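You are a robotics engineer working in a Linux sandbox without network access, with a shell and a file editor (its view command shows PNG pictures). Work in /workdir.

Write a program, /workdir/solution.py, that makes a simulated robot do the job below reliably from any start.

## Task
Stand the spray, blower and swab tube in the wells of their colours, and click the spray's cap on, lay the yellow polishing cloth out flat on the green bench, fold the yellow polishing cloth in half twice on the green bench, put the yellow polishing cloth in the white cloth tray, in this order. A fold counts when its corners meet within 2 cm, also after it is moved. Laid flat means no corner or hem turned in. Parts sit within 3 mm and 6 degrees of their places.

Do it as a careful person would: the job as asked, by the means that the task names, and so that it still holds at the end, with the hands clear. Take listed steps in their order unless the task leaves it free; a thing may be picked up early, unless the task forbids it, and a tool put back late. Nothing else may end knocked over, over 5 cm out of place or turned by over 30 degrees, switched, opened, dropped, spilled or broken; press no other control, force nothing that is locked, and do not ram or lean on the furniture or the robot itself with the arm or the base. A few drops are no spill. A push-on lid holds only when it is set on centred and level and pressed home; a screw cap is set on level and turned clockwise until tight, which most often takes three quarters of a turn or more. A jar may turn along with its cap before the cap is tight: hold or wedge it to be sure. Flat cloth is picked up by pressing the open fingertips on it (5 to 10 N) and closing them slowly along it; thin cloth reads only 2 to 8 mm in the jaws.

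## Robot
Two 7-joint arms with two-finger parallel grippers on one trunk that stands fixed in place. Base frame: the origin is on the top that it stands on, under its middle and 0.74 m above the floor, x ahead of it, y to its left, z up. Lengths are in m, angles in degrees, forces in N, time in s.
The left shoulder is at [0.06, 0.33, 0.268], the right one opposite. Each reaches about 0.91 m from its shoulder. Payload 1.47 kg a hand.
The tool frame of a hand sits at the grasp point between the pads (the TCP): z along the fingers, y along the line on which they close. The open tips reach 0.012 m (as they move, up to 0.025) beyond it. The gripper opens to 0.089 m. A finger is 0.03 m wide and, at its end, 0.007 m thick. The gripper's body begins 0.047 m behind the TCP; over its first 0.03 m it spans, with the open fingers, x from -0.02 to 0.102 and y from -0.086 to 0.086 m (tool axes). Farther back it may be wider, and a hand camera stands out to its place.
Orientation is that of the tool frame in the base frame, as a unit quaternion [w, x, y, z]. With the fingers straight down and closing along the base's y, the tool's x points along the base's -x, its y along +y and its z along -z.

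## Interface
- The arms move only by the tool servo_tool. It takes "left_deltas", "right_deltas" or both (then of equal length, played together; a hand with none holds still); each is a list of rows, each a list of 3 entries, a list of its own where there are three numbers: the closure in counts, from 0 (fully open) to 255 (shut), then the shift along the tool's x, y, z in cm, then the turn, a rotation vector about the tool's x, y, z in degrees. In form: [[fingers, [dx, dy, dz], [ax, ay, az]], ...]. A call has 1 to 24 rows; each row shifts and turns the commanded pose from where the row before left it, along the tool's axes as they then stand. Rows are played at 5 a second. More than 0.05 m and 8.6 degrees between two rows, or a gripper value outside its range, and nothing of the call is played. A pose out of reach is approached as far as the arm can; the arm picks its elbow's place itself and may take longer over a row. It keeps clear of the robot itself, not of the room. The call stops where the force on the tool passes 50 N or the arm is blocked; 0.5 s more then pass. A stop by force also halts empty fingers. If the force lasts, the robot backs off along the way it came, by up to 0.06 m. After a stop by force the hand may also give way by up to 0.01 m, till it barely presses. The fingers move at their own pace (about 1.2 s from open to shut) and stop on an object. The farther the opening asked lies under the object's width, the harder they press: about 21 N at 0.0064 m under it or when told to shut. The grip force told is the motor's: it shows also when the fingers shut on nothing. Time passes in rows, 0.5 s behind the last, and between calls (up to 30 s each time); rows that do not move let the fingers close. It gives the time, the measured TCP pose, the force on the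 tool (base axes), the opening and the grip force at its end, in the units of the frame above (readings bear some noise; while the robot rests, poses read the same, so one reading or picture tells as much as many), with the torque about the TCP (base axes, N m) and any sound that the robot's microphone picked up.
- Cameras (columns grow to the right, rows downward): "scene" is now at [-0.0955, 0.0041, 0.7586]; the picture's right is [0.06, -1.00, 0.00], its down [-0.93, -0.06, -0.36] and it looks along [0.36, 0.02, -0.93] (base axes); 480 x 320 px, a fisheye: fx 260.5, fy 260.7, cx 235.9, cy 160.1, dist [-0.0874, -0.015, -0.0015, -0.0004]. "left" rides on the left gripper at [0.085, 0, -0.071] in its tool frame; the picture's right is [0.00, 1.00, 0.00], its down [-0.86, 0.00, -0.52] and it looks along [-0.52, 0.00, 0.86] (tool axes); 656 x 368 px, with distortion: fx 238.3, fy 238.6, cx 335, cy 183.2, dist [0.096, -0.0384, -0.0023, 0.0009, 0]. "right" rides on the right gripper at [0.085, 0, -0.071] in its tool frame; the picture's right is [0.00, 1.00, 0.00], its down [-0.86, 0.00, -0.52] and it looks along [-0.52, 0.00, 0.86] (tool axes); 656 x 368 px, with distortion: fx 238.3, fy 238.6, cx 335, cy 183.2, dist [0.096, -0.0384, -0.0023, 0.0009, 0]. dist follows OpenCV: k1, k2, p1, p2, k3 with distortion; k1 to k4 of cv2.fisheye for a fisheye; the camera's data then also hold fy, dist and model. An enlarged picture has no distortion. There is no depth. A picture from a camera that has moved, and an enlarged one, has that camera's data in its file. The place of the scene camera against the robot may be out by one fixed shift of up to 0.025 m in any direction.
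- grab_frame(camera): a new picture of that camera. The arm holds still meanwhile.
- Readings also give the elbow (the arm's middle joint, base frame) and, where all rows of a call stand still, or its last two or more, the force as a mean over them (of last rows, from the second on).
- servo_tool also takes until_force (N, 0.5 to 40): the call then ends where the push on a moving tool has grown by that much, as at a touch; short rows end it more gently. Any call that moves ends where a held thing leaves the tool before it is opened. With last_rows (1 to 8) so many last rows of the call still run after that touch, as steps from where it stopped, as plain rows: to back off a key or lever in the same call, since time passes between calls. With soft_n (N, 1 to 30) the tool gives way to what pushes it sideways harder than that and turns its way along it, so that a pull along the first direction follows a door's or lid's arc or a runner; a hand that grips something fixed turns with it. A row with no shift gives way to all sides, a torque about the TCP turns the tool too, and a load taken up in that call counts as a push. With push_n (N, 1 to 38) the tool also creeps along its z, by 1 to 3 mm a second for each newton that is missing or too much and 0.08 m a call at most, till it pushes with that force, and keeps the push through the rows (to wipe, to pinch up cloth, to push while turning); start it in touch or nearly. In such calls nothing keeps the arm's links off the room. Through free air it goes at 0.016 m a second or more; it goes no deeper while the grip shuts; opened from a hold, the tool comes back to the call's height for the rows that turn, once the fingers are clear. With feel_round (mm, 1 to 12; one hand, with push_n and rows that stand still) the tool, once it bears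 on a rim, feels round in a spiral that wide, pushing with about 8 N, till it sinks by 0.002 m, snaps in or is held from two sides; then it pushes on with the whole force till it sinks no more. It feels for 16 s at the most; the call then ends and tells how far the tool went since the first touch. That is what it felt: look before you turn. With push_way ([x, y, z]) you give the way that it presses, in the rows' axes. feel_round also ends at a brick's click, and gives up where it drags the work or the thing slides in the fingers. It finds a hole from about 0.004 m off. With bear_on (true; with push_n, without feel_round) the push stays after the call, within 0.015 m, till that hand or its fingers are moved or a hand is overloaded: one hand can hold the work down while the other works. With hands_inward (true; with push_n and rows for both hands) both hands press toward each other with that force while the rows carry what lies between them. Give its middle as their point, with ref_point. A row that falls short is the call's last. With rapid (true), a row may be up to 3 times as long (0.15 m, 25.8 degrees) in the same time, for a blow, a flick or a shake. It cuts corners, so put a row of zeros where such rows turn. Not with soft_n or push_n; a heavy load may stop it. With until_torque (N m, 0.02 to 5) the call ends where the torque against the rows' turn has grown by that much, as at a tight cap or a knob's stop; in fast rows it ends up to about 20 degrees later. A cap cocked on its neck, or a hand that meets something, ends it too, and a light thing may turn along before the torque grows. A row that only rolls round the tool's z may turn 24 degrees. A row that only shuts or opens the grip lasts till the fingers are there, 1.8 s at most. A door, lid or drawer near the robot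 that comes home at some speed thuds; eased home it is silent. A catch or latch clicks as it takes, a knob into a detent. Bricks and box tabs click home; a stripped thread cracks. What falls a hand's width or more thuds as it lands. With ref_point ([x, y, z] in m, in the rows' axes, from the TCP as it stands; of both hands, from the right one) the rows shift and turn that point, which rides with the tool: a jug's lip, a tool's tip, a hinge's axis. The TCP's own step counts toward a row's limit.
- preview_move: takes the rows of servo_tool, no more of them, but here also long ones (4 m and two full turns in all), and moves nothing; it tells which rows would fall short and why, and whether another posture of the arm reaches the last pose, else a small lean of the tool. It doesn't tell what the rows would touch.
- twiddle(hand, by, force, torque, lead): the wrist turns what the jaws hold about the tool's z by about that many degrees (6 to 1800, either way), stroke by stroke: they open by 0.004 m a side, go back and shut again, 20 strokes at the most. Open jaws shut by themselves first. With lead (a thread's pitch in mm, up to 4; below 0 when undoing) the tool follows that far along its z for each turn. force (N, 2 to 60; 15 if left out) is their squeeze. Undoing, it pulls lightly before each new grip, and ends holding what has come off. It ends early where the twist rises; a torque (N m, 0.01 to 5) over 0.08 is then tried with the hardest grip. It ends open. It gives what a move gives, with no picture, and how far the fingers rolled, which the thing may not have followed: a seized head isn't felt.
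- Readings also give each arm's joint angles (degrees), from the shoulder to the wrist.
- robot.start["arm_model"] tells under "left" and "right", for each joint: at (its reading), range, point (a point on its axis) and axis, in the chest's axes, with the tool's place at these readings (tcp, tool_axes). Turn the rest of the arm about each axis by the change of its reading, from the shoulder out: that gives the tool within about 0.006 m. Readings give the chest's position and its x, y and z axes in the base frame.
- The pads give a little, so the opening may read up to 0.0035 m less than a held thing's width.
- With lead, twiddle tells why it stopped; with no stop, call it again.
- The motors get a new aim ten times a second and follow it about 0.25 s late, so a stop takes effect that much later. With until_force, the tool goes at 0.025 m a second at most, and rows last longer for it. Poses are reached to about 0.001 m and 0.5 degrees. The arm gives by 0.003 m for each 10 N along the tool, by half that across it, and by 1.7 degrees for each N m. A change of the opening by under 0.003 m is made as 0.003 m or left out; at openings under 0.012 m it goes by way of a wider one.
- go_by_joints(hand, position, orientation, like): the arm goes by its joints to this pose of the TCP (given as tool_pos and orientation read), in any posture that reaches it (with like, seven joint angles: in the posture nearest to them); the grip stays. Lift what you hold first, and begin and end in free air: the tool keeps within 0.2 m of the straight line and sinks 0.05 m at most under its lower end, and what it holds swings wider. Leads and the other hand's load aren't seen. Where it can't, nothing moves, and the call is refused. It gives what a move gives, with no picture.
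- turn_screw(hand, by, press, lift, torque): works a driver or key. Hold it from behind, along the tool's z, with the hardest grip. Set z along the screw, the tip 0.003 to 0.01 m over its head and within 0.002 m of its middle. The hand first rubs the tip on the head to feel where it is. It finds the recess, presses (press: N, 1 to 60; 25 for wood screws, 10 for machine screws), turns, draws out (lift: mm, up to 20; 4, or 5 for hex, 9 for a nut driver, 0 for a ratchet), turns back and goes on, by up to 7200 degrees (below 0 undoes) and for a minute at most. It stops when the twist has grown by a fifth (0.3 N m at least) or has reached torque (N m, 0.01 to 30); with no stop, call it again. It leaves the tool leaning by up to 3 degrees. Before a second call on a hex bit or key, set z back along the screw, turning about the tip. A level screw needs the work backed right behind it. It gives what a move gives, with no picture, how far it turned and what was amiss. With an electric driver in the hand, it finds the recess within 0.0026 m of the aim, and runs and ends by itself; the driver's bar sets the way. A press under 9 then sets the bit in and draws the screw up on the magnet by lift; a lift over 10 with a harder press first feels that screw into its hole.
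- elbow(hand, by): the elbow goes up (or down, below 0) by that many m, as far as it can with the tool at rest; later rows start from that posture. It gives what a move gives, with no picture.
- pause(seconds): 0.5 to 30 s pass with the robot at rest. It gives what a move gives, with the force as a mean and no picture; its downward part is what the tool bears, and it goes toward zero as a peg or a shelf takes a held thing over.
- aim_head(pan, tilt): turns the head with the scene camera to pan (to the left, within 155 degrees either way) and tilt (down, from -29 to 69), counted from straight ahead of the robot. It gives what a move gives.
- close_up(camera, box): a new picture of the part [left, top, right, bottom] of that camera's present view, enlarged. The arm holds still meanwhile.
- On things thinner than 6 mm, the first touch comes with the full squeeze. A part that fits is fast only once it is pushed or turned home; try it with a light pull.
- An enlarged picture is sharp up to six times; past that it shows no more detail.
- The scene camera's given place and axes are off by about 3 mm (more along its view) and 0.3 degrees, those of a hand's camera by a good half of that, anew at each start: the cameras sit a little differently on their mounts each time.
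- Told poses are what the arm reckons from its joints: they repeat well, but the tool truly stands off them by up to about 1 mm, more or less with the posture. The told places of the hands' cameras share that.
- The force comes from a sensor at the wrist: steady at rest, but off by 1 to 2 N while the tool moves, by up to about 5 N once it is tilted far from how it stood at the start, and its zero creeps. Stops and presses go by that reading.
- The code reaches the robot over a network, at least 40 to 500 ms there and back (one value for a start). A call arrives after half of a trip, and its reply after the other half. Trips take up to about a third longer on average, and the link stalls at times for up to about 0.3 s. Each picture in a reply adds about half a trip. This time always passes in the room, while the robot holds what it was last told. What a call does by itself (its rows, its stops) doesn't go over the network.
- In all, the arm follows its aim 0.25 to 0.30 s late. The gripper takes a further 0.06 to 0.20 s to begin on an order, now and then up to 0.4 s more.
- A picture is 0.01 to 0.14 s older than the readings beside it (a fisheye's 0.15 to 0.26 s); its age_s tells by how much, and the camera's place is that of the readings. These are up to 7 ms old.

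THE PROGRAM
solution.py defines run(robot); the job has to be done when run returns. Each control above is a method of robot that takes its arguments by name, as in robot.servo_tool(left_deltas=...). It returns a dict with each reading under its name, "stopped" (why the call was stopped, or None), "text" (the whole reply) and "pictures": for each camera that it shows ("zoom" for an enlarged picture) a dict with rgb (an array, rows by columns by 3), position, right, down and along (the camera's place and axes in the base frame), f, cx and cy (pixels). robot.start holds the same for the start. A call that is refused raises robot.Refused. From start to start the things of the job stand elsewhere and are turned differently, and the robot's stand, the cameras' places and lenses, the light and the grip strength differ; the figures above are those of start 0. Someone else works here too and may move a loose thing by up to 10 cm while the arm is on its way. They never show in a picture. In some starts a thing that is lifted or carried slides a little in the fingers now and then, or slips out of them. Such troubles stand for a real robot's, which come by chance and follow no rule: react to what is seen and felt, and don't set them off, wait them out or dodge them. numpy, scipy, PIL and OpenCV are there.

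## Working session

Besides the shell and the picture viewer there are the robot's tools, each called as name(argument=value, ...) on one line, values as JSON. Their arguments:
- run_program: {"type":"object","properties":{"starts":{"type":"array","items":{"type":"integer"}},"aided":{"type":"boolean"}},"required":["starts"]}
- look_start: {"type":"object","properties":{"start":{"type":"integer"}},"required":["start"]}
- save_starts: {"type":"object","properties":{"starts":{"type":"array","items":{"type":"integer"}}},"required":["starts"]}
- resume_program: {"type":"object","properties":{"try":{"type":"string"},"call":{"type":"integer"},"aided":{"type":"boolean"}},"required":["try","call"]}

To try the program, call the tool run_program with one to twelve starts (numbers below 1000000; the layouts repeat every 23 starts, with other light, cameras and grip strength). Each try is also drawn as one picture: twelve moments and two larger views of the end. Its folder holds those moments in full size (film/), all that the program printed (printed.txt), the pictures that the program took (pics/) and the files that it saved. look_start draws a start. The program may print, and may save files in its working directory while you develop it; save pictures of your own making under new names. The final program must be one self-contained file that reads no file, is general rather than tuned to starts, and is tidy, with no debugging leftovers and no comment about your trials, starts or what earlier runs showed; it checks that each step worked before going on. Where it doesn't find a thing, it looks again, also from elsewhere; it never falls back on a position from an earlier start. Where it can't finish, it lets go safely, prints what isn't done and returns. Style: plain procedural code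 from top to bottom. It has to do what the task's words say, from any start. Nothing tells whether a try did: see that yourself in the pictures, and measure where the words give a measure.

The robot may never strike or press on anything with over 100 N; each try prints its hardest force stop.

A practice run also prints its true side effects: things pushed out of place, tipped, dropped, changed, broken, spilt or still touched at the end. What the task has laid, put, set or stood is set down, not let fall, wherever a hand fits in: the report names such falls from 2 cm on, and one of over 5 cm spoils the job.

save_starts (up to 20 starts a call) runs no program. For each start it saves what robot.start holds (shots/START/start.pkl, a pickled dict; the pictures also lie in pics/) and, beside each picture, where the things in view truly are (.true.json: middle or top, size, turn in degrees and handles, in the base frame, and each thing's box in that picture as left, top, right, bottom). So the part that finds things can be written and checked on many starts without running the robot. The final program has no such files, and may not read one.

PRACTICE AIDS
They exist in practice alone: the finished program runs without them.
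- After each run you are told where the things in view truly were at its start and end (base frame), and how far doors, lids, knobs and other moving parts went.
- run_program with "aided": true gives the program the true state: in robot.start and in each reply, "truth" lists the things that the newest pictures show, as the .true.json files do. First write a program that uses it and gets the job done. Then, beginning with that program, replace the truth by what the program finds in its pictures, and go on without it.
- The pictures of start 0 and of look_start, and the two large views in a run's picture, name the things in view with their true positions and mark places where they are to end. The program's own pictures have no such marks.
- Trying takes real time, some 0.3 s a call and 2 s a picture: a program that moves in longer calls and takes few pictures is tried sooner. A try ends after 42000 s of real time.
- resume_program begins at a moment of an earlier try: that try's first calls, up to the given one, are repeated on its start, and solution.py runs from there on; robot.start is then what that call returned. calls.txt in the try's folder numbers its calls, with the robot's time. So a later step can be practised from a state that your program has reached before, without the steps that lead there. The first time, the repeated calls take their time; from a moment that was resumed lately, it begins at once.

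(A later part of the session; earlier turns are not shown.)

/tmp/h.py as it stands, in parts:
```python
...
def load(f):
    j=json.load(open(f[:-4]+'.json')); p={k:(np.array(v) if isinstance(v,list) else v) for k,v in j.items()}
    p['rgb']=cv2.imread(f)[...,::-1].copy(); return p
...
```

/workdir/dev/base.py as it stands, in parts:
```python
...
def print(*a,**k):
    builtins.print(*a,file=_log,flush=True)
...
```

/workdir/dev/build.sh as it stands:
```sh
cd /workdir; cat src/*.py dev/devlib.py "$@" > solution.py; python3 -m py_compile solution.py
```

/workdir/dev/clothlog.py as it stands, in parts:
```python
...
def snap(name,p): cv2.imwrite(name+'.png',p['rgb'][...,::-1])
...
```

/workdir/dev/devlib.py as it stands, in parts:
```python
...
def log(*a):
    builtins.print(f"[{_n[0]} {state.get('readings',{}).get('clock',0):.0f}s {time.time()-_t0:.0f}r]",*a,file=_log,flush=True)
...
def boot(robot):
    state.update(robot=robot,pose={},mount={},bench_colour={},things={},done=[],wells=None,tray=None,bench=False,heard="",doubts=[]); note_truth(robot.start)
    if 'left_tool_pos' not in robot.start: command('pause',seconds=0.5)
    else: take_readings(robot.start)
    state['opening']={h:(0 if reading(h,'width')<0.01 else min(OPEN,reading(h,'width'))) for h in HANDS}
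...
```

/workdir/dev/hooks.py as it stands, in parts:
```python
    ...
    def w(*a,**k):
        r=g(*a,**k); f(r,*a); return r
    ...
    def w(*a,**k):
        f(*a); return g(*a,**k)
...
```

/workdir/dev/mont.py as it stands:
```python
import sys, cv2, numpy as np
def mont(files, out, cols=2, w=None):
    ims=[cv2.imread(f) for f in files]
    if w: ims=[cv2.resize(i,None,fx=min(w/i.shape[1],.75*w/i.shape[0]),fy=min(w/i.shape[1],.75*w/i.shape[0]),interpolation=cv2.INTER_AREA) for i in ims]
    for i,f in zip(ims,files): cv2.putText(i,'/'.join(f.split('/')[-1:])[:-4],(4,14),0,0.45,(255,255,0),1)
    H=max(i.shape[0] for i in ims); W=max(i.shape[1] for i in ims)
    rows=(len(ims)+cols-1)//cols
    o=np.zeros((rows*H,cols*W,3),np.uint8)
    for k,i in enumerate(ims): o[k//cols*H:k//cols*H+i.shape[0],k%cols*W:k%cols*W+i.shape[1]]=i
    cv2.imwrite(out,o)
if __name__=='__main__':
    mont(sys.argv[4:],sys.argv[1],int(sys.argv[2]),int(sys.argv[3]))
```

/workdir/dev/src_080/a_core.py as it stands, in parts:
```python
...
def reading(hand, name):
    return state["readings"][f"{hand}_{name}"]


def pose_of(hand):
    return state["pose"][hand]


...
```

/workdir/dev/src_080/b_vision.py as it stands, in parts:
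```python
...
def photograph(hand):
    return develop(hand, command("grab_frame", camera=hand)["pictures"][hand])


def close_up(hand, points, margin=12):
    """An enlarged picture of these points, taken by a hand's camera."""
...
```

```bash
cd /workdir; cat src/d_items.py; for s in 21 41 25; do grep -E "transfer|home|STOP" runs/082_start$s/log.txt | head -12 | grep -v touch | cut -c1-220; echo; done
```

```text
# ---------------------------------------------------------------- standing things in the rack

PAD = 0.01             # from the TCP to the middle of the pads
CAP_SEAT = 0.086       # the height of the cap's foot on the spray
HOVER = 0.035          # how high a carried thing passes over its goal


def clearance(hand, poses, width, posts, load=()):
    """The least gap on the way through poses, below 0 where it is out of easy reach.

    load is a list of spheres (x, y, z, radius) in the tool frame."""
    least, before = 1.0, None
    way = [between(a, b, share) for a, b in zip(poses, poses[1:])
           for share in np.arange(0, 1, 1 / (1 + int(max(norm(b[0] - a[0]) / 0.025, turn_between(a, b) / 12))))]
    for pose in poses[-1:] + way[::-1]:
        easy = posture(hand, pose)
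        if easy is None or least <= 0 or (before is not None and np.abs(easy[0] - before).max() > 45):
            return -1.0
        spheres = hand_spheres(pose, width)
        carried = [(*(pose[0] + pose[1] @ sphere[:3]), sphere[3]) for sphere in load]
        least = min(least, gap_to_posts(np.vstack([spheres, *carried]), posts),
                    (spheres[:, 2] - spheres[:, 3] + 0.015 * (spheres[:, 3] < 0.01)).min(),
                    gap_to_posts(vec([*easy[2], 0.055]), robot_posts()))
        before = easy[0]
    return least


def grip_of(name, place):
    return THINGS[name]["grip" if place[1][2] > 0.5 else "waist"]


def yaws_for(place):
    """The hand's yaws that suit a standing or a lying thing."""
    return range(-180, 180, 15) if abs(place[1][2]) > 0.5 else [yaw_of(place[1]), yaw_of(-place[1])]


def grip_pose(name, place, yaw, tilt):
    axes = downward(yaw, tilt)
    pads = place[0] + grip_of(name, place)[0] * place[1]
    if name == "blower" and place[1][2] > 0.5:
        return pads - FINGER_REACH * axes[:, 2], axes  # the tips alone bear on its tapering nozzle
    lowest = 0.0165 * np.cos(np.radians(tilt)) + 0.015 * abs(np.sin(np.radians(tilt)))
    pads[2] = max(pads[2], floor_at(pads) + lowest + 0.002)
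    return pads - PAD * axes[:, 2], axes


def in_tool(pose, place):
    return (place[0] - pose[0]) @ pose[1], place[1] @ pose[1]


def set_pose(held, place, yaw):
    """The hand's pose that puts a held thing (its place in the tool frame) in a place."""
    tilt = np.arctan2(held[1][0], -held[1][2]) - np.arctan2(place[1] @ heading(yaw), place[1][2])
    axes = downward(yaw, np.degrees(tilt))
    return place[0] - axes @ held[0], axes


def home_of(name):
    if name == "cap":
        return state["things"]["spray"][0] + CAP_SEAT * UP, UP
    return state["wells"][WELL_OF[name]], UP


def spare_spots(posts):
    """Free spots on the bench, the handiest first."""
    room = cv2.distanceTransform(np.uint8(state["bench"]), cv2.DIST_L2, 5) * 0.005
    spots = bench_grid(0.005)[::6, ::6][room[::6, ::6] > 0.04]
    gaps = [min(gap_to_posts(vec([*spot, 0]), posts), 0.09) for spot in spots]
    order = np.argsort([abs(norm((spot - shoulder("right"))[:2]) - 0.48) + 0.2 * abs(spot[1] + 0.25) - 4 * gap
                        for spot, gap in zip(spots, gaps)])
    return [spots[k] for k in order if gaps[k] > 0.04]


def carry_route(hand, name, grip, goal, held, width, posts):
    """The lowest clear way from a grip to a pose just over the goal's rim, or None."""
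    foot = goal[0] + goal[1] @ held[0]
    rim = WELL_FLOOR + THINGS["spray"]["height"] if foot[2] > CAP_SEAT else WELL_RIM
    over = shifted(goal, max(rim + HOVER - foot[2], HOVER) * UP)
    lifted = shifted(grip, 0.03 * UP)
    for lift, radius in itertools.product((0.0, 0.025, 0.05, 0.09, 0.12), (0.25, 0.3, 0.36)):
        z = goal[0][2] - foot[2] + WELL_RIM + HOVER + lift
        first, last = raised(lifted, z), raised(over, z)
        middle = raised(between(first, last, 0.5), last[0][2] - 0.03)
        route = [lifted, unfolded(hand, first, radius - 0.03), unfolded(hand, middle, radius),
                 unfolded(hand, last, min(radius, 0.27)), over]
        if clearance(hand, route[1:], width, posts, thing_spheres(name, held)) > 0.008 \
                and clearance(hand, route[:2], width, posts, thing_spheres(name, held)) > 0.003:
            return route
    return None


def plan_transfer(hand, name, goals, slack):
    """The easiest way to take a thing to one of some places, or None. The jaws open by slack more than it needs."""
    place, posts = state["things"][name], bench_posts(but=name)
    width = grip_of(name, place)[1]
    choices = []

    def cost(pose, opening):
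        gap = clearance(hand, approach(hand, pose), opening, posts)
        if gap < 0.003:
            return np.inf
        joints = posture(hand, pose)[0]
        return max(0.02 - gap, 0) / 0.008 + (joints[4] / 60) ** 2 + (joints[6] / 130) ** 2 + ramp(joints[3], 160, 177)

    for tilt in (0, -10, -20, -30, -40, -48, 12) if place[1][2] > 0.5 else (0, -20, -30, -36, 30, 45, 55, 62):
        puts, pairs = {}, []
        for yaw in yaws_for(place):
            grip = grip_pose(name, place, yaw, tilt)
            held, first = in_tool(grip, place), cost(grip, width + slack)
            kind = tuple(np.round(held[1], 2))
            if first < np.inf and kind not in puts:
                puts[kind] = [(cost(set_pose(held, goal, to), width + 0.014), goal, to)
                              for goal in goals for to in yaws_for(goal)]
            pairs += [(abs(tilt) / 25 + first + second + abs(wrap(yaw - to)) / 180, yaw, tilt, goal, to)
                      for second, goal, to in puts.get(kind, []) if first + second < np.inf]
        choices += sorted(pairs, key=lambda pair: pair[0])[:12]
    for _, yaw, tilt, goal, to in sorted(choices, key=lambda choice: choice[0]):
        grip = grip_pose(name, place, yaw, tilt)
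        held = in_tool(grip, place)
        if carry_route(hand, name, grip, set_pose(held, goal, to), held, width, posts):
            return dict(hand=hand, yaw=yaw, tilt=tilt, goal=goal, goal_yaw=to, opening=width + slack)
    return None


def handy_lies(name, spots, posts):
    """Ways to lay a thing on these spots, such that a slanted grip can then stand it up."""
    thing, places = THINGS[name], []
    for spot, aside in itertools.product(spots, (0, -25, 25)):
        yaw = yaw_of(spot - shoulder("right")) + aside
        place = spot + heading(yaw) * thing["height"] / 2 + thing["radius"] * UP, -heading(yaw)
        if clearance("right", approach("right", grip_pose(name, place, yaw, 55)), 0.075, posts) > 0.006:
            places.append(place)
    return places[:18:3]


def choose_transfer(name):
    """Plans the way home for a thing; failing that, to stand it on a spare spot or to lay it there more handily."""
    standing, posts = state["things"][name][1][2] > 0.5, bench_posts(but=name)
    spots = spare_spots(posts)
    upright = [(spot, UP) for spot in spots[:24:4]]
    aims = ([home_of(name)], upright) if standing else (upright, handy_lies(name, spots[:40], posts))
    for hand, slack, goals in itertools.product(HANDS[::-1], (0.026, 0.01), aims):
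        plan = plan_transfer(hand, name, goals, slack)
        if plan:
            return dict(plan, home=standing and goals is not upright)
    raise Trouble(f"there is no room to grip the {name}")


def refine_place(hand, name, place):
    """A thing's place as an enlarged picture shows it, or None if it is not there."""
    picture = without_others(close_up(hand, thing_points(name, place)), name)
    if abs(place[1][2]) > 0.5:
        score, found = fit_standing(picture, name, place[0], 0.003)
    else:
        score, found = fit_lying(picture, name, place[0] + place[1] * THINGS[name]["height"] / 2, yaw_of(place[1]), 0.003)
    return found if score > 0.3 and norm(found[0] - place[0]) < 0.008 else None


def pick_up(name, plan):
    """Grips a thing, looking at it again on the way. Returns the grip's pose, or None if the thing is not as planned."""
    hand, place = plan["hand"], state["things"][name]
    width = grip_of(name, place)[1]
    way = approach(hand, grip_pose(name, place, plan["yaw"], plan["tilt"]))
    send_alone(hand, way[0])
    if hand not in state["mount"]:
        look_from(hand, way[0])
    state["opening"][hand] = plan["opening"]
    for pose in way[:2]:
        move({hand: pose})
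        spot_things(photograph(hand))
        now = state["things"][name]
        if (norm(now[0] - place[0]) > 0.012 or now[1] @ place[1] < 0.98
                or clearance(hand, way, plan["opening"], bench_posts(but=name)) < 0):
            return None
    place = refine_place(hand, name, now)
    if place is None:
        del state["things"][name]
        return None
    yaw = min(yaws_for(place), key=lambda yaw: abs(wrap(yaw - plan["yaw"])))
    state["things"][name], way = place, approach(hand, grip_pose(name, place, yaw, plan["tilt"]))
    move({hand: way[2]}, step=0.02)
    if glide({hand: way[3]}, step=0.005, until_force=5):
        return None
    set_opening([hand], 0)
    return way[3] if abs(reading(hand, "width") - width) < 0.007 else None


def press_down(hand, force, **options):
    play({hand: [pose_of(hand)] * 6}, push_n=force, push_way=(-UP @ pose_of(hand)[1]).tolist(), **options)


def lower_to(hand, pose):
    """Lowers the held thing till it touches. Returns how far over the pose that was."""
    if not glide({hand: shifted(pose, 0.006 * UP)}, step=0.005, until_force=4):
        glide({hand: shifted(pose, -0.004 * UP)}, step=0.0015, until_force=4)
    return pose_of(hand)[0][2] - pose[0][2]


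def carry(hand, route):
    """Takes the held thing through a route. Returns whether that went well."""
    return not (glide({hand: route[0]}, step=0.015) or glide(*({hand: pose} for pose in route[1:]), step=0.025))


def insert(hand, goal, feel):
    """Lowers the held thing into its well, feeling for the way in if told to. Returns whether it went in."""
    short = lower_to(hand, goal)
    if short > 0.024 and feel:
        press_down(hand, 8, feel_round=6)
    elif 0.006 < short < 0.024:
        lower_to(hand, goal)
    return pose_of(hand)[0][2] - goal[0][2] < 0.02


def set_cap_on(hand, goal, feel):
    """Sets the held cap on the spray, and presses as hard as the grip allows. Returns whether it went on."""
    spray = state["things"]["spray"]
    score, found = fit_standing(close_up(hand, thing_points("spray", spray)), "spray", spray[0], 0.002)
    if score > 0.2 and norm(found[0] - spray[0]) < 0.004:
        goal, state["things"]["spray"] = shifted(goal, found[0] - spray[0]), found
    move({hand: raised(goal, pose_of(hand)[0][2])})
    state["heard"] = ""
    if lower_to(hand, goal) > 0.019 and feel:
        press_down(hand, 8, feel_round=4)
    for force in (10, 20):
        if not state["heard"] and pose_of(hand)[0][2] - goal[0][2] < 0.019:
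            press_down(hand, force, bear_on=True)
    return pose_of(hand)[0][2] - goal[0][2] < 0.009 or bool(state["heard"])


def click_cap(hand):
    """Presses on the cap with shut fingertips, unless it has clicked already."""
    axes = pose_of(hand)[1]
    tip = vec(-0.014 * np.clip(10 * axes[2, 0], -1, 1), 0, FINGER_REACH)
    for _ in range(2):
        if not state["heard"]:
            touch = home_of("cap")[0] + THINGS["cap"]["height"] * UP - axes @ tip, axes
            set_opening([hand], 0)
            move({hand: shifted(touch, 0.02 * UP)}, step=0.02)
            lower_to(hand, touch)
            for force in (24, 38, 38):
                if not state["heard"]:
                    press_down(hand, force, bear_on=True)
            move({hand: approach(hand, touch)[1]}, step=0.02)
    if not state["heard"]:
        state["doubts"].append("the cap was pressed on, but no click was heard")


def transfer(name, plan, feel):
    """Takes a thing to the place of a plan, else back to where it was. Returns whether it got there."""
    hand, grip = plan["hand"], pick_up(name, plan)
    place, route = state["things"].get(name), None
    if grip:
        held, width = in_tool(grip, place), grip_of(name, place)[1]
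        goal = set_pose(held, plan["goal"], plan["goal_yaw"])
        route = carry_route(hand, name, grip, goal, held, width, bench_posts(but=name))
    if route is None:
        set_opening([hand], max(reading(hand, "width") + 0.014, state["opening"][hand], 0.04))
        return False
    there = carry(hand, route)
    if there and plan["home"]:
        there = (set_cap_on if name == "cap" else insert)(hand, goal, feel)
    elif there:
        lower_to(hand, goal)
    if reading(hand, "width") < 0.002:
        del state["things"][name]
        return False
    if not there:
        here = pose_of(hand)[0]
        done = min(range(len(route)), key=lambda k: norm(route[k][0] - here))
        if carry(hand, [shifted(pose, 0.01 * UP) for pose in route[done::-1]]):
            lower_to(hand, grip)
    set_opening([hand], width + 0.014)
    state["things"][name] = plan["goal"] if there else place
    return there


def is_home(hand, name):
    """Whether a thing's upper band is seen where it is when the thing stands in its place."""
    home = home_of(name)
    picture = close_up(hand, thing_points(name, home), 25)
    score, found = fit(picture, lambda v: thing_parts(name, home[0] + [*v, 0])[-1:], [0, 0], [0.002] * 2)
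    return score > 0.28 and norm(found) < 0.008


def put_home(name):
    for attempt in range(10):
        if name not in state["things"]:
            command("pause", seconds=2)
            search_for(name)
        plan = choose_transfer(name)
        hand = plan["hand"]
        if transfer(name, plan, feel=attempt % 3 == 2):
            move(*({hand: pose} for pose in approach(hand, pose_of(hand))[2:0:-1]))
            if plan["home"] and is_home(hand, name):
                if name == "cap":
                    click_cap(hand)
                state["done"].append(name)
                return
            if plan["home"] or name not in spot_things(photograph(hand)):
                del state["things"][name]
    raise Trouble(f"the {name} could not be put in its place")
[22 35s 44r] transfer (spray,(right,15,-20,15)) -> True
[24 36s 46r] home spray ([0.24, -0.25, 0.06], 0)
[39 57s 69r] transfer (blower,(right,45,-30,45)) -> True
[41 59s 71r] home blower ([0.241, -0.186, 0.068], 0)
[46 68s 82r] transfer (swab tube,(right,-56.07,-20,-75)([0.47, -0.07, 0.0],[0.0, 0.0, 1.0])) -> False
[63 99s 119r] transfer (swab tube,(right,45,-10,75)) -> False

[22 35s 43r] transfer (spray,(right,0,-40,0)) -> True
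[24 36s 45r] home spray ([0.24, -0.3, 0.06], 0)
[39 61s 74r] transfer (blower,(right,15,-20,15)) -> True
[41 62s 76r] home blower ([0.241, -0.236, 0.068], 0)
[60 95s 114r] transfer (swab tube,(right,45,-20,75)) -> False
[78 126s 149r] transfer (swab tube,(right,45,-20,75)) -> False

[27 53s 62r] transfer (spray,(right,-15,-30,-15)) -> False
[44 84s 97r] transfer (spray,(right,-15,-30,-15)) -> False
[58 115s 133r] STOP servo_tool stopped in row 6 (right hand): it sank and bears again, or is held from two sides
[59 116s 134r] transfer (spray,(right,-15,-30,-15)) -> True
[61 118s 136r] home spray ([0.24, -0.251, 0.06], 0)
[76 146s 165r] transfer (blower,(right,15,-20,15)) -> True
```

```bash
cd /workdir; for s in 21 41 25 27 20; do sed '/== spread/q' runs/082_start$s/log.txt | cut -c1-170 | sed -E 's/ [0-9]+s [0-9]+r\]/]/; s/STOP servo_tool //'; echo; done; ls runs/082_start21/pics | head -80 | grep png | tr '\n' ' '
```

```text
[20] stopped in row 12 (right hand): touch
[21] stopped in row 1 (right hand): touch
[22] transfer (spray,(right,15,-20,15)) -> True
[24] home spray ([0.24, -0.25, 0.06], 0)
[38] stopped in row 7 (right hand): touch
[39] transfer (blower,(right,45,-30,45)) -> True
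[41] home blower ([0.241, -0.186, 0.068], 0)
[46] transfer (swab tube,(right,-56.07,-20,-75)([0.47, -0.07, 0.0],[0.0, 0.0, 1.0])) -> False
[58] stopped in row 10 (right hand): touch
[62] stopped in row 7 (right hand): touch
[63] transfer (swab tube,(right,45,-10,75)) -> False
[76] stopped in row 10 (right hand): touch
[77] stopped in row 2 (right hand): touch
[81] stopped in row 8 (right hand): touch
[82] transfer (swab tube,(right,45,-10,75)) -> False
[95] stopped in row 10 (right hand): touch
[99] stopped in row 7 (right hand): touch
[100] transfer (swab tube,(right,45,-10,75)) -> False
[114] stopped in row 6 (right hand): touch
[115] transfer (swab tube,(right,45,-10,75)) -> True
[117] home swab tube ([0.241, -0.126, 0.05], 0)
[133] stopped in row 11 (right hand): touch
[136] transfer (cap,(right,-15,-30,-15)) -> True
[142] stopped in row 5 (right hand): touch
[144] home cap ([0.24, -0.25, 0.106], 0)
[144] == spread

[21] stopped in row 7 (right hand): touch
[22] transfer (spray,(right,0,-40,0)) -> True
[24] home spray ([0.24, -0.3, 0.06], 0)
[38] stopped in row 6 (right hand): touch
[39] transfer (blower,(right,15,-20,15)) -> True
[41] home blower ([0.241, -0.236, 0.068], 0)
[55] stopped in row 10 (right hand): touch
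[59] stopped in row 7 (right hand): touch
[60] transfer (swab tube,(right,45,-20,75)) -> False
[73] stopped in row 10 (right hand): touch
[77] stopped in row 7 (right hand): touch
[78] transfer (swab tube,(right,45,-20,75)) -> False
[92] stopped in row 6 (right hand): touch
[93] transfer (swab tube,(right,45,-20,75)) -> True
[95] home swab tube ([0.24, -0.176, 0.05], 0)
[111] stopped in row 11 (right hand): touch
[114] transfer (cap,(right,-15,-30,-15)) -> True
[116] home cap ([0.241, -0.3, 0.106], 0)
[116] == spread

[22] stopped in row 10 (right hand): touch
[26] stopped in row 7 (right hand): touch
[27] transfer (spray,(right,-15,-30,-15)) -> False
[40] stopped in row 10 (right hand): touch
[43] stopped in row 5 (right hand): touch
[44] transfer (spray,(right,-15,-30,-15)) -> False
[57] stopped in row 10 (right hand): touch
[58] stopped in row 6 (right hand): it sank and bears again, or is held from two sides
[59] transfer (spray,(right,-15,-30,-15)) -> True
[61] home spray ([0.24, -0.251, 0.06], 0)
[75] stopped in row 5 (right hand): touch
[76] transfer (blower,(right,15,-20,15)) -> True
[78] home blower ([0.241, -0.186, 0.068], 0)
[93] stopped in row 7 (right hand): touch
[94] transfer (swab tube,(right,45,-10,75)) -> True
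[96] home swab tube ([0.241, -0.125, 0.05], 0)
[112] stopped in row 11 (right hand): touch
[115] transfer (cap,(right,60,-30,60)) -> True
[117] home cap ([0.241, -0.25, 0.106], 0)
[117] == spread

[14] transfer (spray,(right,15,-20,15)) -> False
[27] stopped in row 6 (right hand): touch
[28] transfer (spray,(right,0,-30,15)) -> True
[30] home spray ([0.241, -0.25, 0.06], 0)
[43] ELBOW right [-0.0821, -0.3591, 0.5281] [17.9, -38.5, 17.9, 156.6, 12.1, 71.1, -3.8] [0.2438, -0.1842, 0.1729]
[45] stopped in row 7 (right hand): touch
[46] transfer (blower,(right,30,-10,30)) -> True
[47] ELBOW right [-0.0778, -0.3572, 0.5309] [17.8, -37.6, 18.0, 154.0, 11.0, 72.5, -3.3] [0.2498, -0.1802, 0.1851]
[48] home blower ([0.241, -0.187, 0.068], 0)
[64] stopped in row 7 (right hand): touch
[65] transfer (swab tube,(right,-60,-40,75)) -> True
[67] home swab tube ([0.24, -0.124, 0.05], 0)
[79] stopped in row 3 (right hand): the held thing left the tool
[79] transfer (cap,(right,75,-20,45)) -> False
[94] ELBOW right [-0.072, -0.361, 0.5329] [17.6, -36.9, 11.4, 154.8, 0.4, 80.5, -19.6] [0.2411, -0.2485, 0.1826]
[96] ELBOW right [-0.0691, -0.3601, 0.535] [17.5, -36.2, 11.4, 154.2, 0.3, 80.4, -19.6] [0.2439, -0.2473, 0.1833]
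[97] stopped in row 11 (right hand): touch
[100] transfer (cap,(right,75,-20,45)) -> True
[102] home cap ([0.241, -0.25, 0.106], 0)
[102] == spread

[22] stopped in row 10 (right hand): touch
[26] stopped in row 6 (right hand): touch
[27] transfer (spray,(right,15,-20,15)) -> False
[40] stopped in row 10 (right hand): touch
[41] stopped in row 4 (right hand): touch
[42] transfer (spray,(right,15,-20,15)) -> True
[44] home spray ([0.239, -0.25, 0.06], 0)
[56] stopped in row 4 (right hand): the held thing left the tool
[56] transfer (blower,(right,45,-10,45)) -> False
[73] stopped in row 5 (right hand): touch
[74] transfer (blower,(right,-13.75,-30,-60)([0.35, 0.02, 0.0],[0.0, 0.0, 1.0])) -> True
[91] stopped in row 7 (right hand): touch
[92] transfer (blower,(right,45,-10,45)) -> True
[94] home blower ([0.24, -0.185, 0.068], 0)
[108] stopped in row 6 (right hand): touch
[109] transfer (swab tube,(right,0,-20,75)) -> True
[111] home swab tube ([0.241, -0.125, 0.05], 0)
[117] transfer (cap,(right,60,-20,45)) -> False
[128] ELBOW right [-0.0671, -0.3311, 0.5371] [6.2, -35.0, 13.9, 152.9, 8.4, 81.7, -1.1] [0.2462, -0.247, 0.1839]
[130] ELBOW right [-0.0701, -0.332, 0.536] [6.3, -35.6, 13.7, 153.3, 8.2, 81.9, -1.5] [0.2442, -0.249, 0.1836]
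[131] stopped in row 11 (right hand): touch
[134] transfer (cap,(right,-90,-20,15)) -> True
[136] home cap ([0.239, -0.25, 0.106], 0)
[136] == spread

000_left.png 000_right.png 000_scene.png 004_right.png 005_zoom.png 006_right.png 008_right.png 009_zoom.png 013_right.png 016_right.png 017_zoom.png 029_zoom.png 034_right.png 036_right.png 037_zoom.png 050_zoom.png 055_right.png 060_right.png 063_right.png 064_zoom.png 083_right.png 086_right.png 087_zoom.png 107_right.png 109_right.png 110_zoom.png 129_right.png 131_right.png 132_zoom.png 144_zoom.png 149_right.png 152_right.png 153_zoom.png 159_zoom.png 167_zoom.png 178_left.png 179_zoom.png 180_left.png 181_zoom.png 202_left.png 
```

```bash
cd /workdir; sed -n '50,60p' runs/082_start21/calls.txt; cat > dev/e40.py <<'P'
def run(robot):
    boot(robot)
    h='right'; log('pose',pose_of(h)[0],'w',reading(h,'width'))
    p=photograph(h); snap('a',p); log({k:(v['centre'],v['tilt']) for k,v in TRUTH.items() if 'tilt' in v})
    log({k:v for k,v in TRUTH.items() if 'swab' in k or 'well' in k})
    t=pose_of(h)[0]; snap('b',close_up(h,[t+[0,0,.03],t-[0,0,.1]],20))
P
sh dev/build.sh dev/clothlog.py dev/e40.py
```

```text
50 74.1 s servo_tool
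51 74.2 s grab_frame
52 74.8 s close_up
53 76.2 s servo_tool
54 78.0 s servo_tool
55 79.4 s servo_tool
56 80.5 s servo_tool
57 85.3 s servo_tool
58 87.9 s servo_tool
59 89.3 s servo_tool
60 94.0 s servo_tool
```

resume_program(try="082_start21", call=57, aided=true)

```text
start 21: the program ran to its end; ended at 86 s after 2 calls; force stops 0; side effects: pl swabs is still touched; picture: runs/083_start21/film.png
truly, at the start (base frame, m): cleaner spray middle [0.315, -0.373, 0.055], turned -102.0 degrees; dust blower middle [0.145, -0.223, 0.063], turned 19.0 degrees; swab tube middle [0.537, -0.401, 0.045], turned 49.0 degrees; spray cap middle [0.206, -0.355, 0.015], turned -85.0 degrees; yellow polishing cloth middle [0.302, 0.193, 0.016], its own corners [[0.341, 0.164, 0.001], [0.418, 0.191, 0.008], [0.239, 0.26, 0.001], [0.214, 0.093, 0.001]], 24% lying open; green bench top [0.21, 0.0, 0.0], turned 90.0 degrees; white cloth tray top [0.43, -0.22, 0.004], turned 90.0 degrees; white cloth tray middle [0.43, -0.22, 0.013], turned 90.0 degrees
truly, at the end (base frame, m): cleaner spray middle [0.24, -0.25, 0.06], turned -103.0 degrees; dust blower middle [0.241, -0.186, 0.068], turned 18.0 degrees; swab tube middle [0.242, -0.126, 0.113], turned 79.0 degrees; spray cap middle [0.206, -0.355, 0.015], turned -85.0 degrees; yellow polishing cloth middle [0.302, 0.193, 0.016], its own corners [[0.341, 0.164, 0.001], [0.418, 0.191, 0.008], [0.239, 0.26, 0.001], [0.214, 0.093, 0.001]], 24% lying open; green bench top [0.21, 0.0, 0.0], turned 90.0 degrees; white cloth tray top [0.43, -0.22, 0.004], turned 90.0 degrees; white cloth tray middle [0.43, -0.22, 0.013], turned 90.0 degrees; red test lead middle [0.258, 0.61, 0.003]; yellow test lead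 middle [0.258, 0.726, 0.003]
```

```bash
cd /workdir; cut -c1-700 runs/083_start21/log.txt; python3 dev/mont.py /tmp/v.png 2 656 runs/083_start21/a.png runs/083_start21/b.png runs/082_start21/pics/063_right.png runs/082_start21/pics/064_zoom.png
```

```text
[0 85s 67r] pose [ 0.2423 -0.124   0.1481] w 0.0288
[1 85s 68r] {'cleaner spray': ([0.24, -0.25, 0.06], 0), 'dust blower': ([0.241, -0.186, 0.068], 0), 'swab tube': ([0.241, -0.125, 0.113], 0), 'spray cap': ([0.206, -0.355, 0.015], 0), 'white cloth tray': ([0.43, -0.22, 0.013], 0), 'yellow plug': ([0.134, 0.752, 0.006], 90)}
[1 85s 68r] {'swab tube': {'name': 'swab tube', 'centre': [0.241, -0.125, 0.113], 'size': [0.03, 0.03, 0.09], 'yaw': 79.0, 'tilt': 0, 'foot_top_z': [0.068, 0.158]}}
```

View /tmp/v.png

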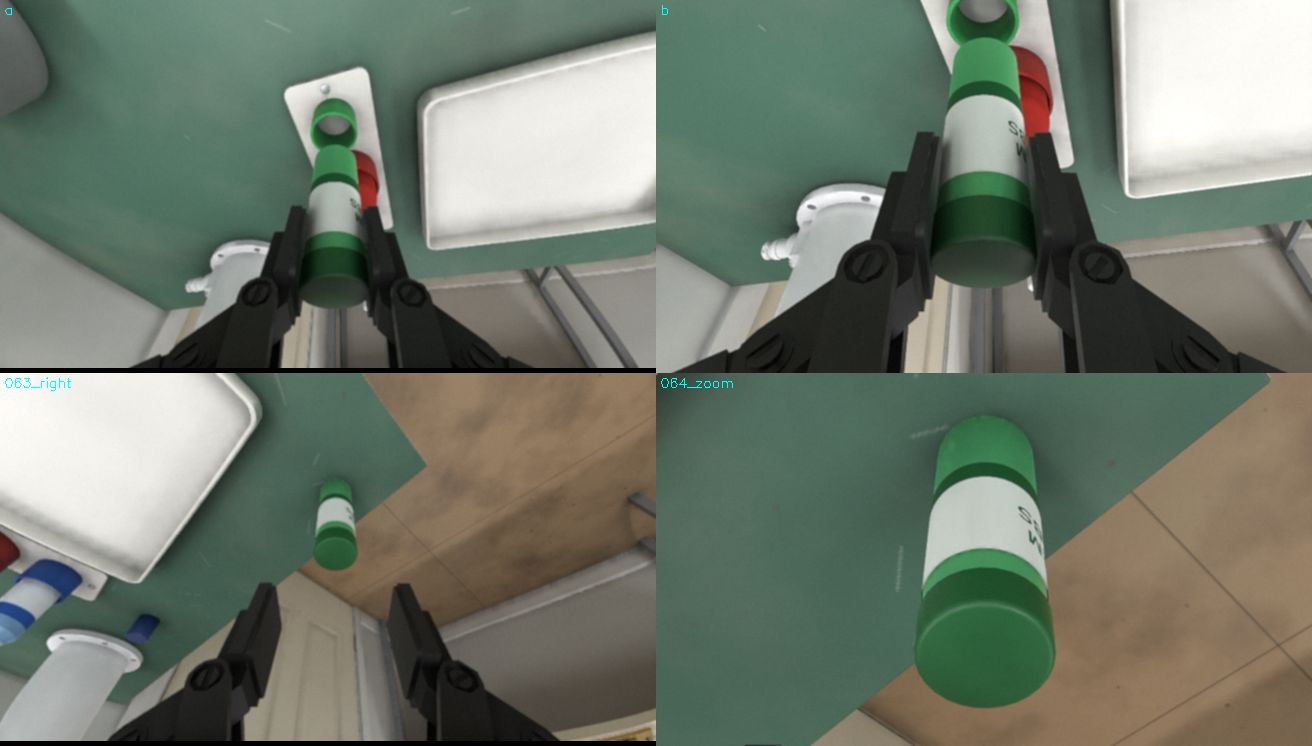

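```bash
cd /workdir; python3 - <<'P'
import pickle,glob,re,numpy as np
for d in sorted(glob.glob('runs/080_*')+glob.glob('runs/082_*')+glob.glob('runs/069_*')):
    o=pickle.load(open(d+'/out.pkl','rb'))['state']; w=o['wells']; L=open(d+'/log.txt').read()
    hm=[eval(re.search(r'home '+n+r' \((\[.*?\])',L)[1]) if re.search(r'home '+n+r' \((\[.*?\])',L) else [0,0,0] for n in('spray','blower','swab tube')]
    rim=len(re.findall(r'row 10 \(right hand\): touch',L.split('== spread')[0]))
    print(d[5:],[(w[c][:2]*1000).round(1).tolist() for c in('blue','red','green')],[(np.array(h[:2])*1000).round().astype(int).tolist() for h in hm],'shift',(o['mount']['right']['shift']*1000).round(1),rim)
P
```

```text
069_start0 [[239.8, -200.9], [239.7, -136.7], [239.8, -75.5]] [[241, -200], [241, -137], [240, -76]] shift [ 1.2 -1.7 -0.2] 0
069_start1 [[240.3, -200.1], [240.6, -136.2], [241.1, -75.1]] [[241, -200], [240, -136], [240, -76]] shift [ 0.2 -1.1  1. ] 0
069_start10 [[240.5, -250.2], [240.6, -186.2], [240.9, -125.2]] [[240, -250], [241, -186], [241, -126]] shift [0.5 0.6 1.9] 0
069_start3 [[239.2, -250.1], [239.3, -186.0], [239.5, -124.9]] [[239, -250], [240, -186], [240, -126]] shift [ 2.  -0.3 -0.4] 0
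069_start5 [[240.0, -200.4], [240.1, -136.3], [240.4, -75.2]] [[241, -200], [241, -136], [240, -74]] shift [-2.3  0.1  0.4] 0
069_start6 [[240.4, -249.9], [240.2, -185.8], [240.2, -124.7]] [[241, -250], [0, 0], [0, 0]] shift [-1.  -0.8  1.5] 0
069_start7 [[190.0, -299.3], [189.9, -235.2], [190.0, -174.1]] [[189, -300], [190, -236], [190, -174]] shift [ 0.1 -0.9 -2.6] 0
069_start8 [[240.7, -199.2], [240.5, -135.3], [240.3, -74.3]] [[241, -199], [240, -135], [241, -74]] shift [-2.  -1.3  1.2] 0
080_start10 [[240.5, -249.6], [240.6, -185.7], [240.9, -124.8]] [[240, -250], [241, -186], [241, -126]] shift [0.7 0.2 2.2] 1
080_start11 [[239.8, -249.4], [239.9, -185.5], [240.3, -124.5]] [[239, -250], [240, -185], [241, -125]] shift [0.3 0.8 1. ] 0
080_start12 [[239.5, -200.0], [239.7, -136.0], [239.9, -75.0]] [[241, -200], [241, -135], [240, -75]] shift [1.2 0.7 0.8] 0
080_start13 [[240.4, -249.3], [240.3, -185.4], [240.4, -124.3]] [[239, -250], [240, -185], [240, -125]] shift [ 1.4 -0.9  1.3] 0
080_start14 [[239.0, -250.5], [239.1, -186.3], [239.3, -125.2]] [[240, -249], [240, -186], [241, -125]] shift [-1.6 -1.3  2.4] 0
080_start15 [[240.8, -249.1], [240.5, -185.3], [240.6, -124.3]] [[240, -250], [241, -186], [241, -125]] shift [ 1.1  0.5 -0.6] 0
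080_start6 [[240.8, -249.5], [240.6, -185.4], [240.6, -124.5]] [[241, -250], [241, -186], [241, -125]] shift [-1.  -0.8  1.6] 1
080_start9 [[189.3, -248.8], [189.2, -184.8], [189.3, -123.7]] [[189, -249], [191, -186], [190, -125]] shift [0.5 1.4 0.8] 1
082_start16 [[240.4, -250.6], [240.3, -186.5], [240.4, -125.5]] [[240, -251], [241, -186], [240, -125]] shift [ 0.9 -1.2 -3.2] 0
082_start17 [[238.9, -250.8], [239.0, -186.7], [239.1, -125.5]] [[239, -250], [241, -186], [240, -125]] shift [0.4 1.  1.4] 0
082_start19 [[240.1, -198.9], [240.1, -135.0], [240.3, -74.0]] [[240, -199], [239, -135], [240, -75]] shift [ 1.5 -0.9 -3.8] 0
082_start20 [[241.3, -248.2], [240.9, -184.6], [240.8, -123.8]] [[239, -250], [240, -185], [241, -125]] shift [-0.3  0.6 -1.7] 2
082_start21 [[239.9, -252.4], [240.3, -187.9], [240.9, -126.7]] [[240, -250], [241, -186], [241, -126]] shift [-0.9  0.4  1.1] 3
082_start22 [[240.3, -249.7], [240.3, -185.7], [240.5, -124.6]] [[241, -250], [241, -186], [240, -126]] shift [ 3.8 -0.  -3.9] 0
082_start25 [[241.2, -247.8], [241.0, -184.2], [241.0, -123.3]] [[240, -251], [241, -186], [241, -125]] shift [-0.5 -0.6  0.1] 3
082_start27 [[239.6, -250.0], [239.6, -185.9], [239.7, -124.7]] [[241, -250], [241, -187], [240, -124]] shift [-1.9 -0.   0.3] 0
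082_start30 [[189.0, -300.2], [188.9, -235.9], [188.8, -174.8]] [[189, -300], [190, -236], [190, -175]] shift [ 2.5 -0.3 -1.8] 0
082_start32 [[189.2, -250.3], [189.5, -186.2], [189.9, -125.2]] [[190, -251], [191, -186], [189, -126]] shift [ 0.3 -2.   0.1] 0
082_start33 [[240.1, -249.5], [240.1, -185.6], [240.4, -124.6]] [[239, -250], [241, -186], [241, -126]] shift [0.7 0.7 0. ] 1
082_start41 [[241.3, -299.5], [241.2, -235.7], [241.4, -174.8]] [[240, -300], [241, -236], [240, -176]] shift [ 1.5 -0.  -0.2] 2
```

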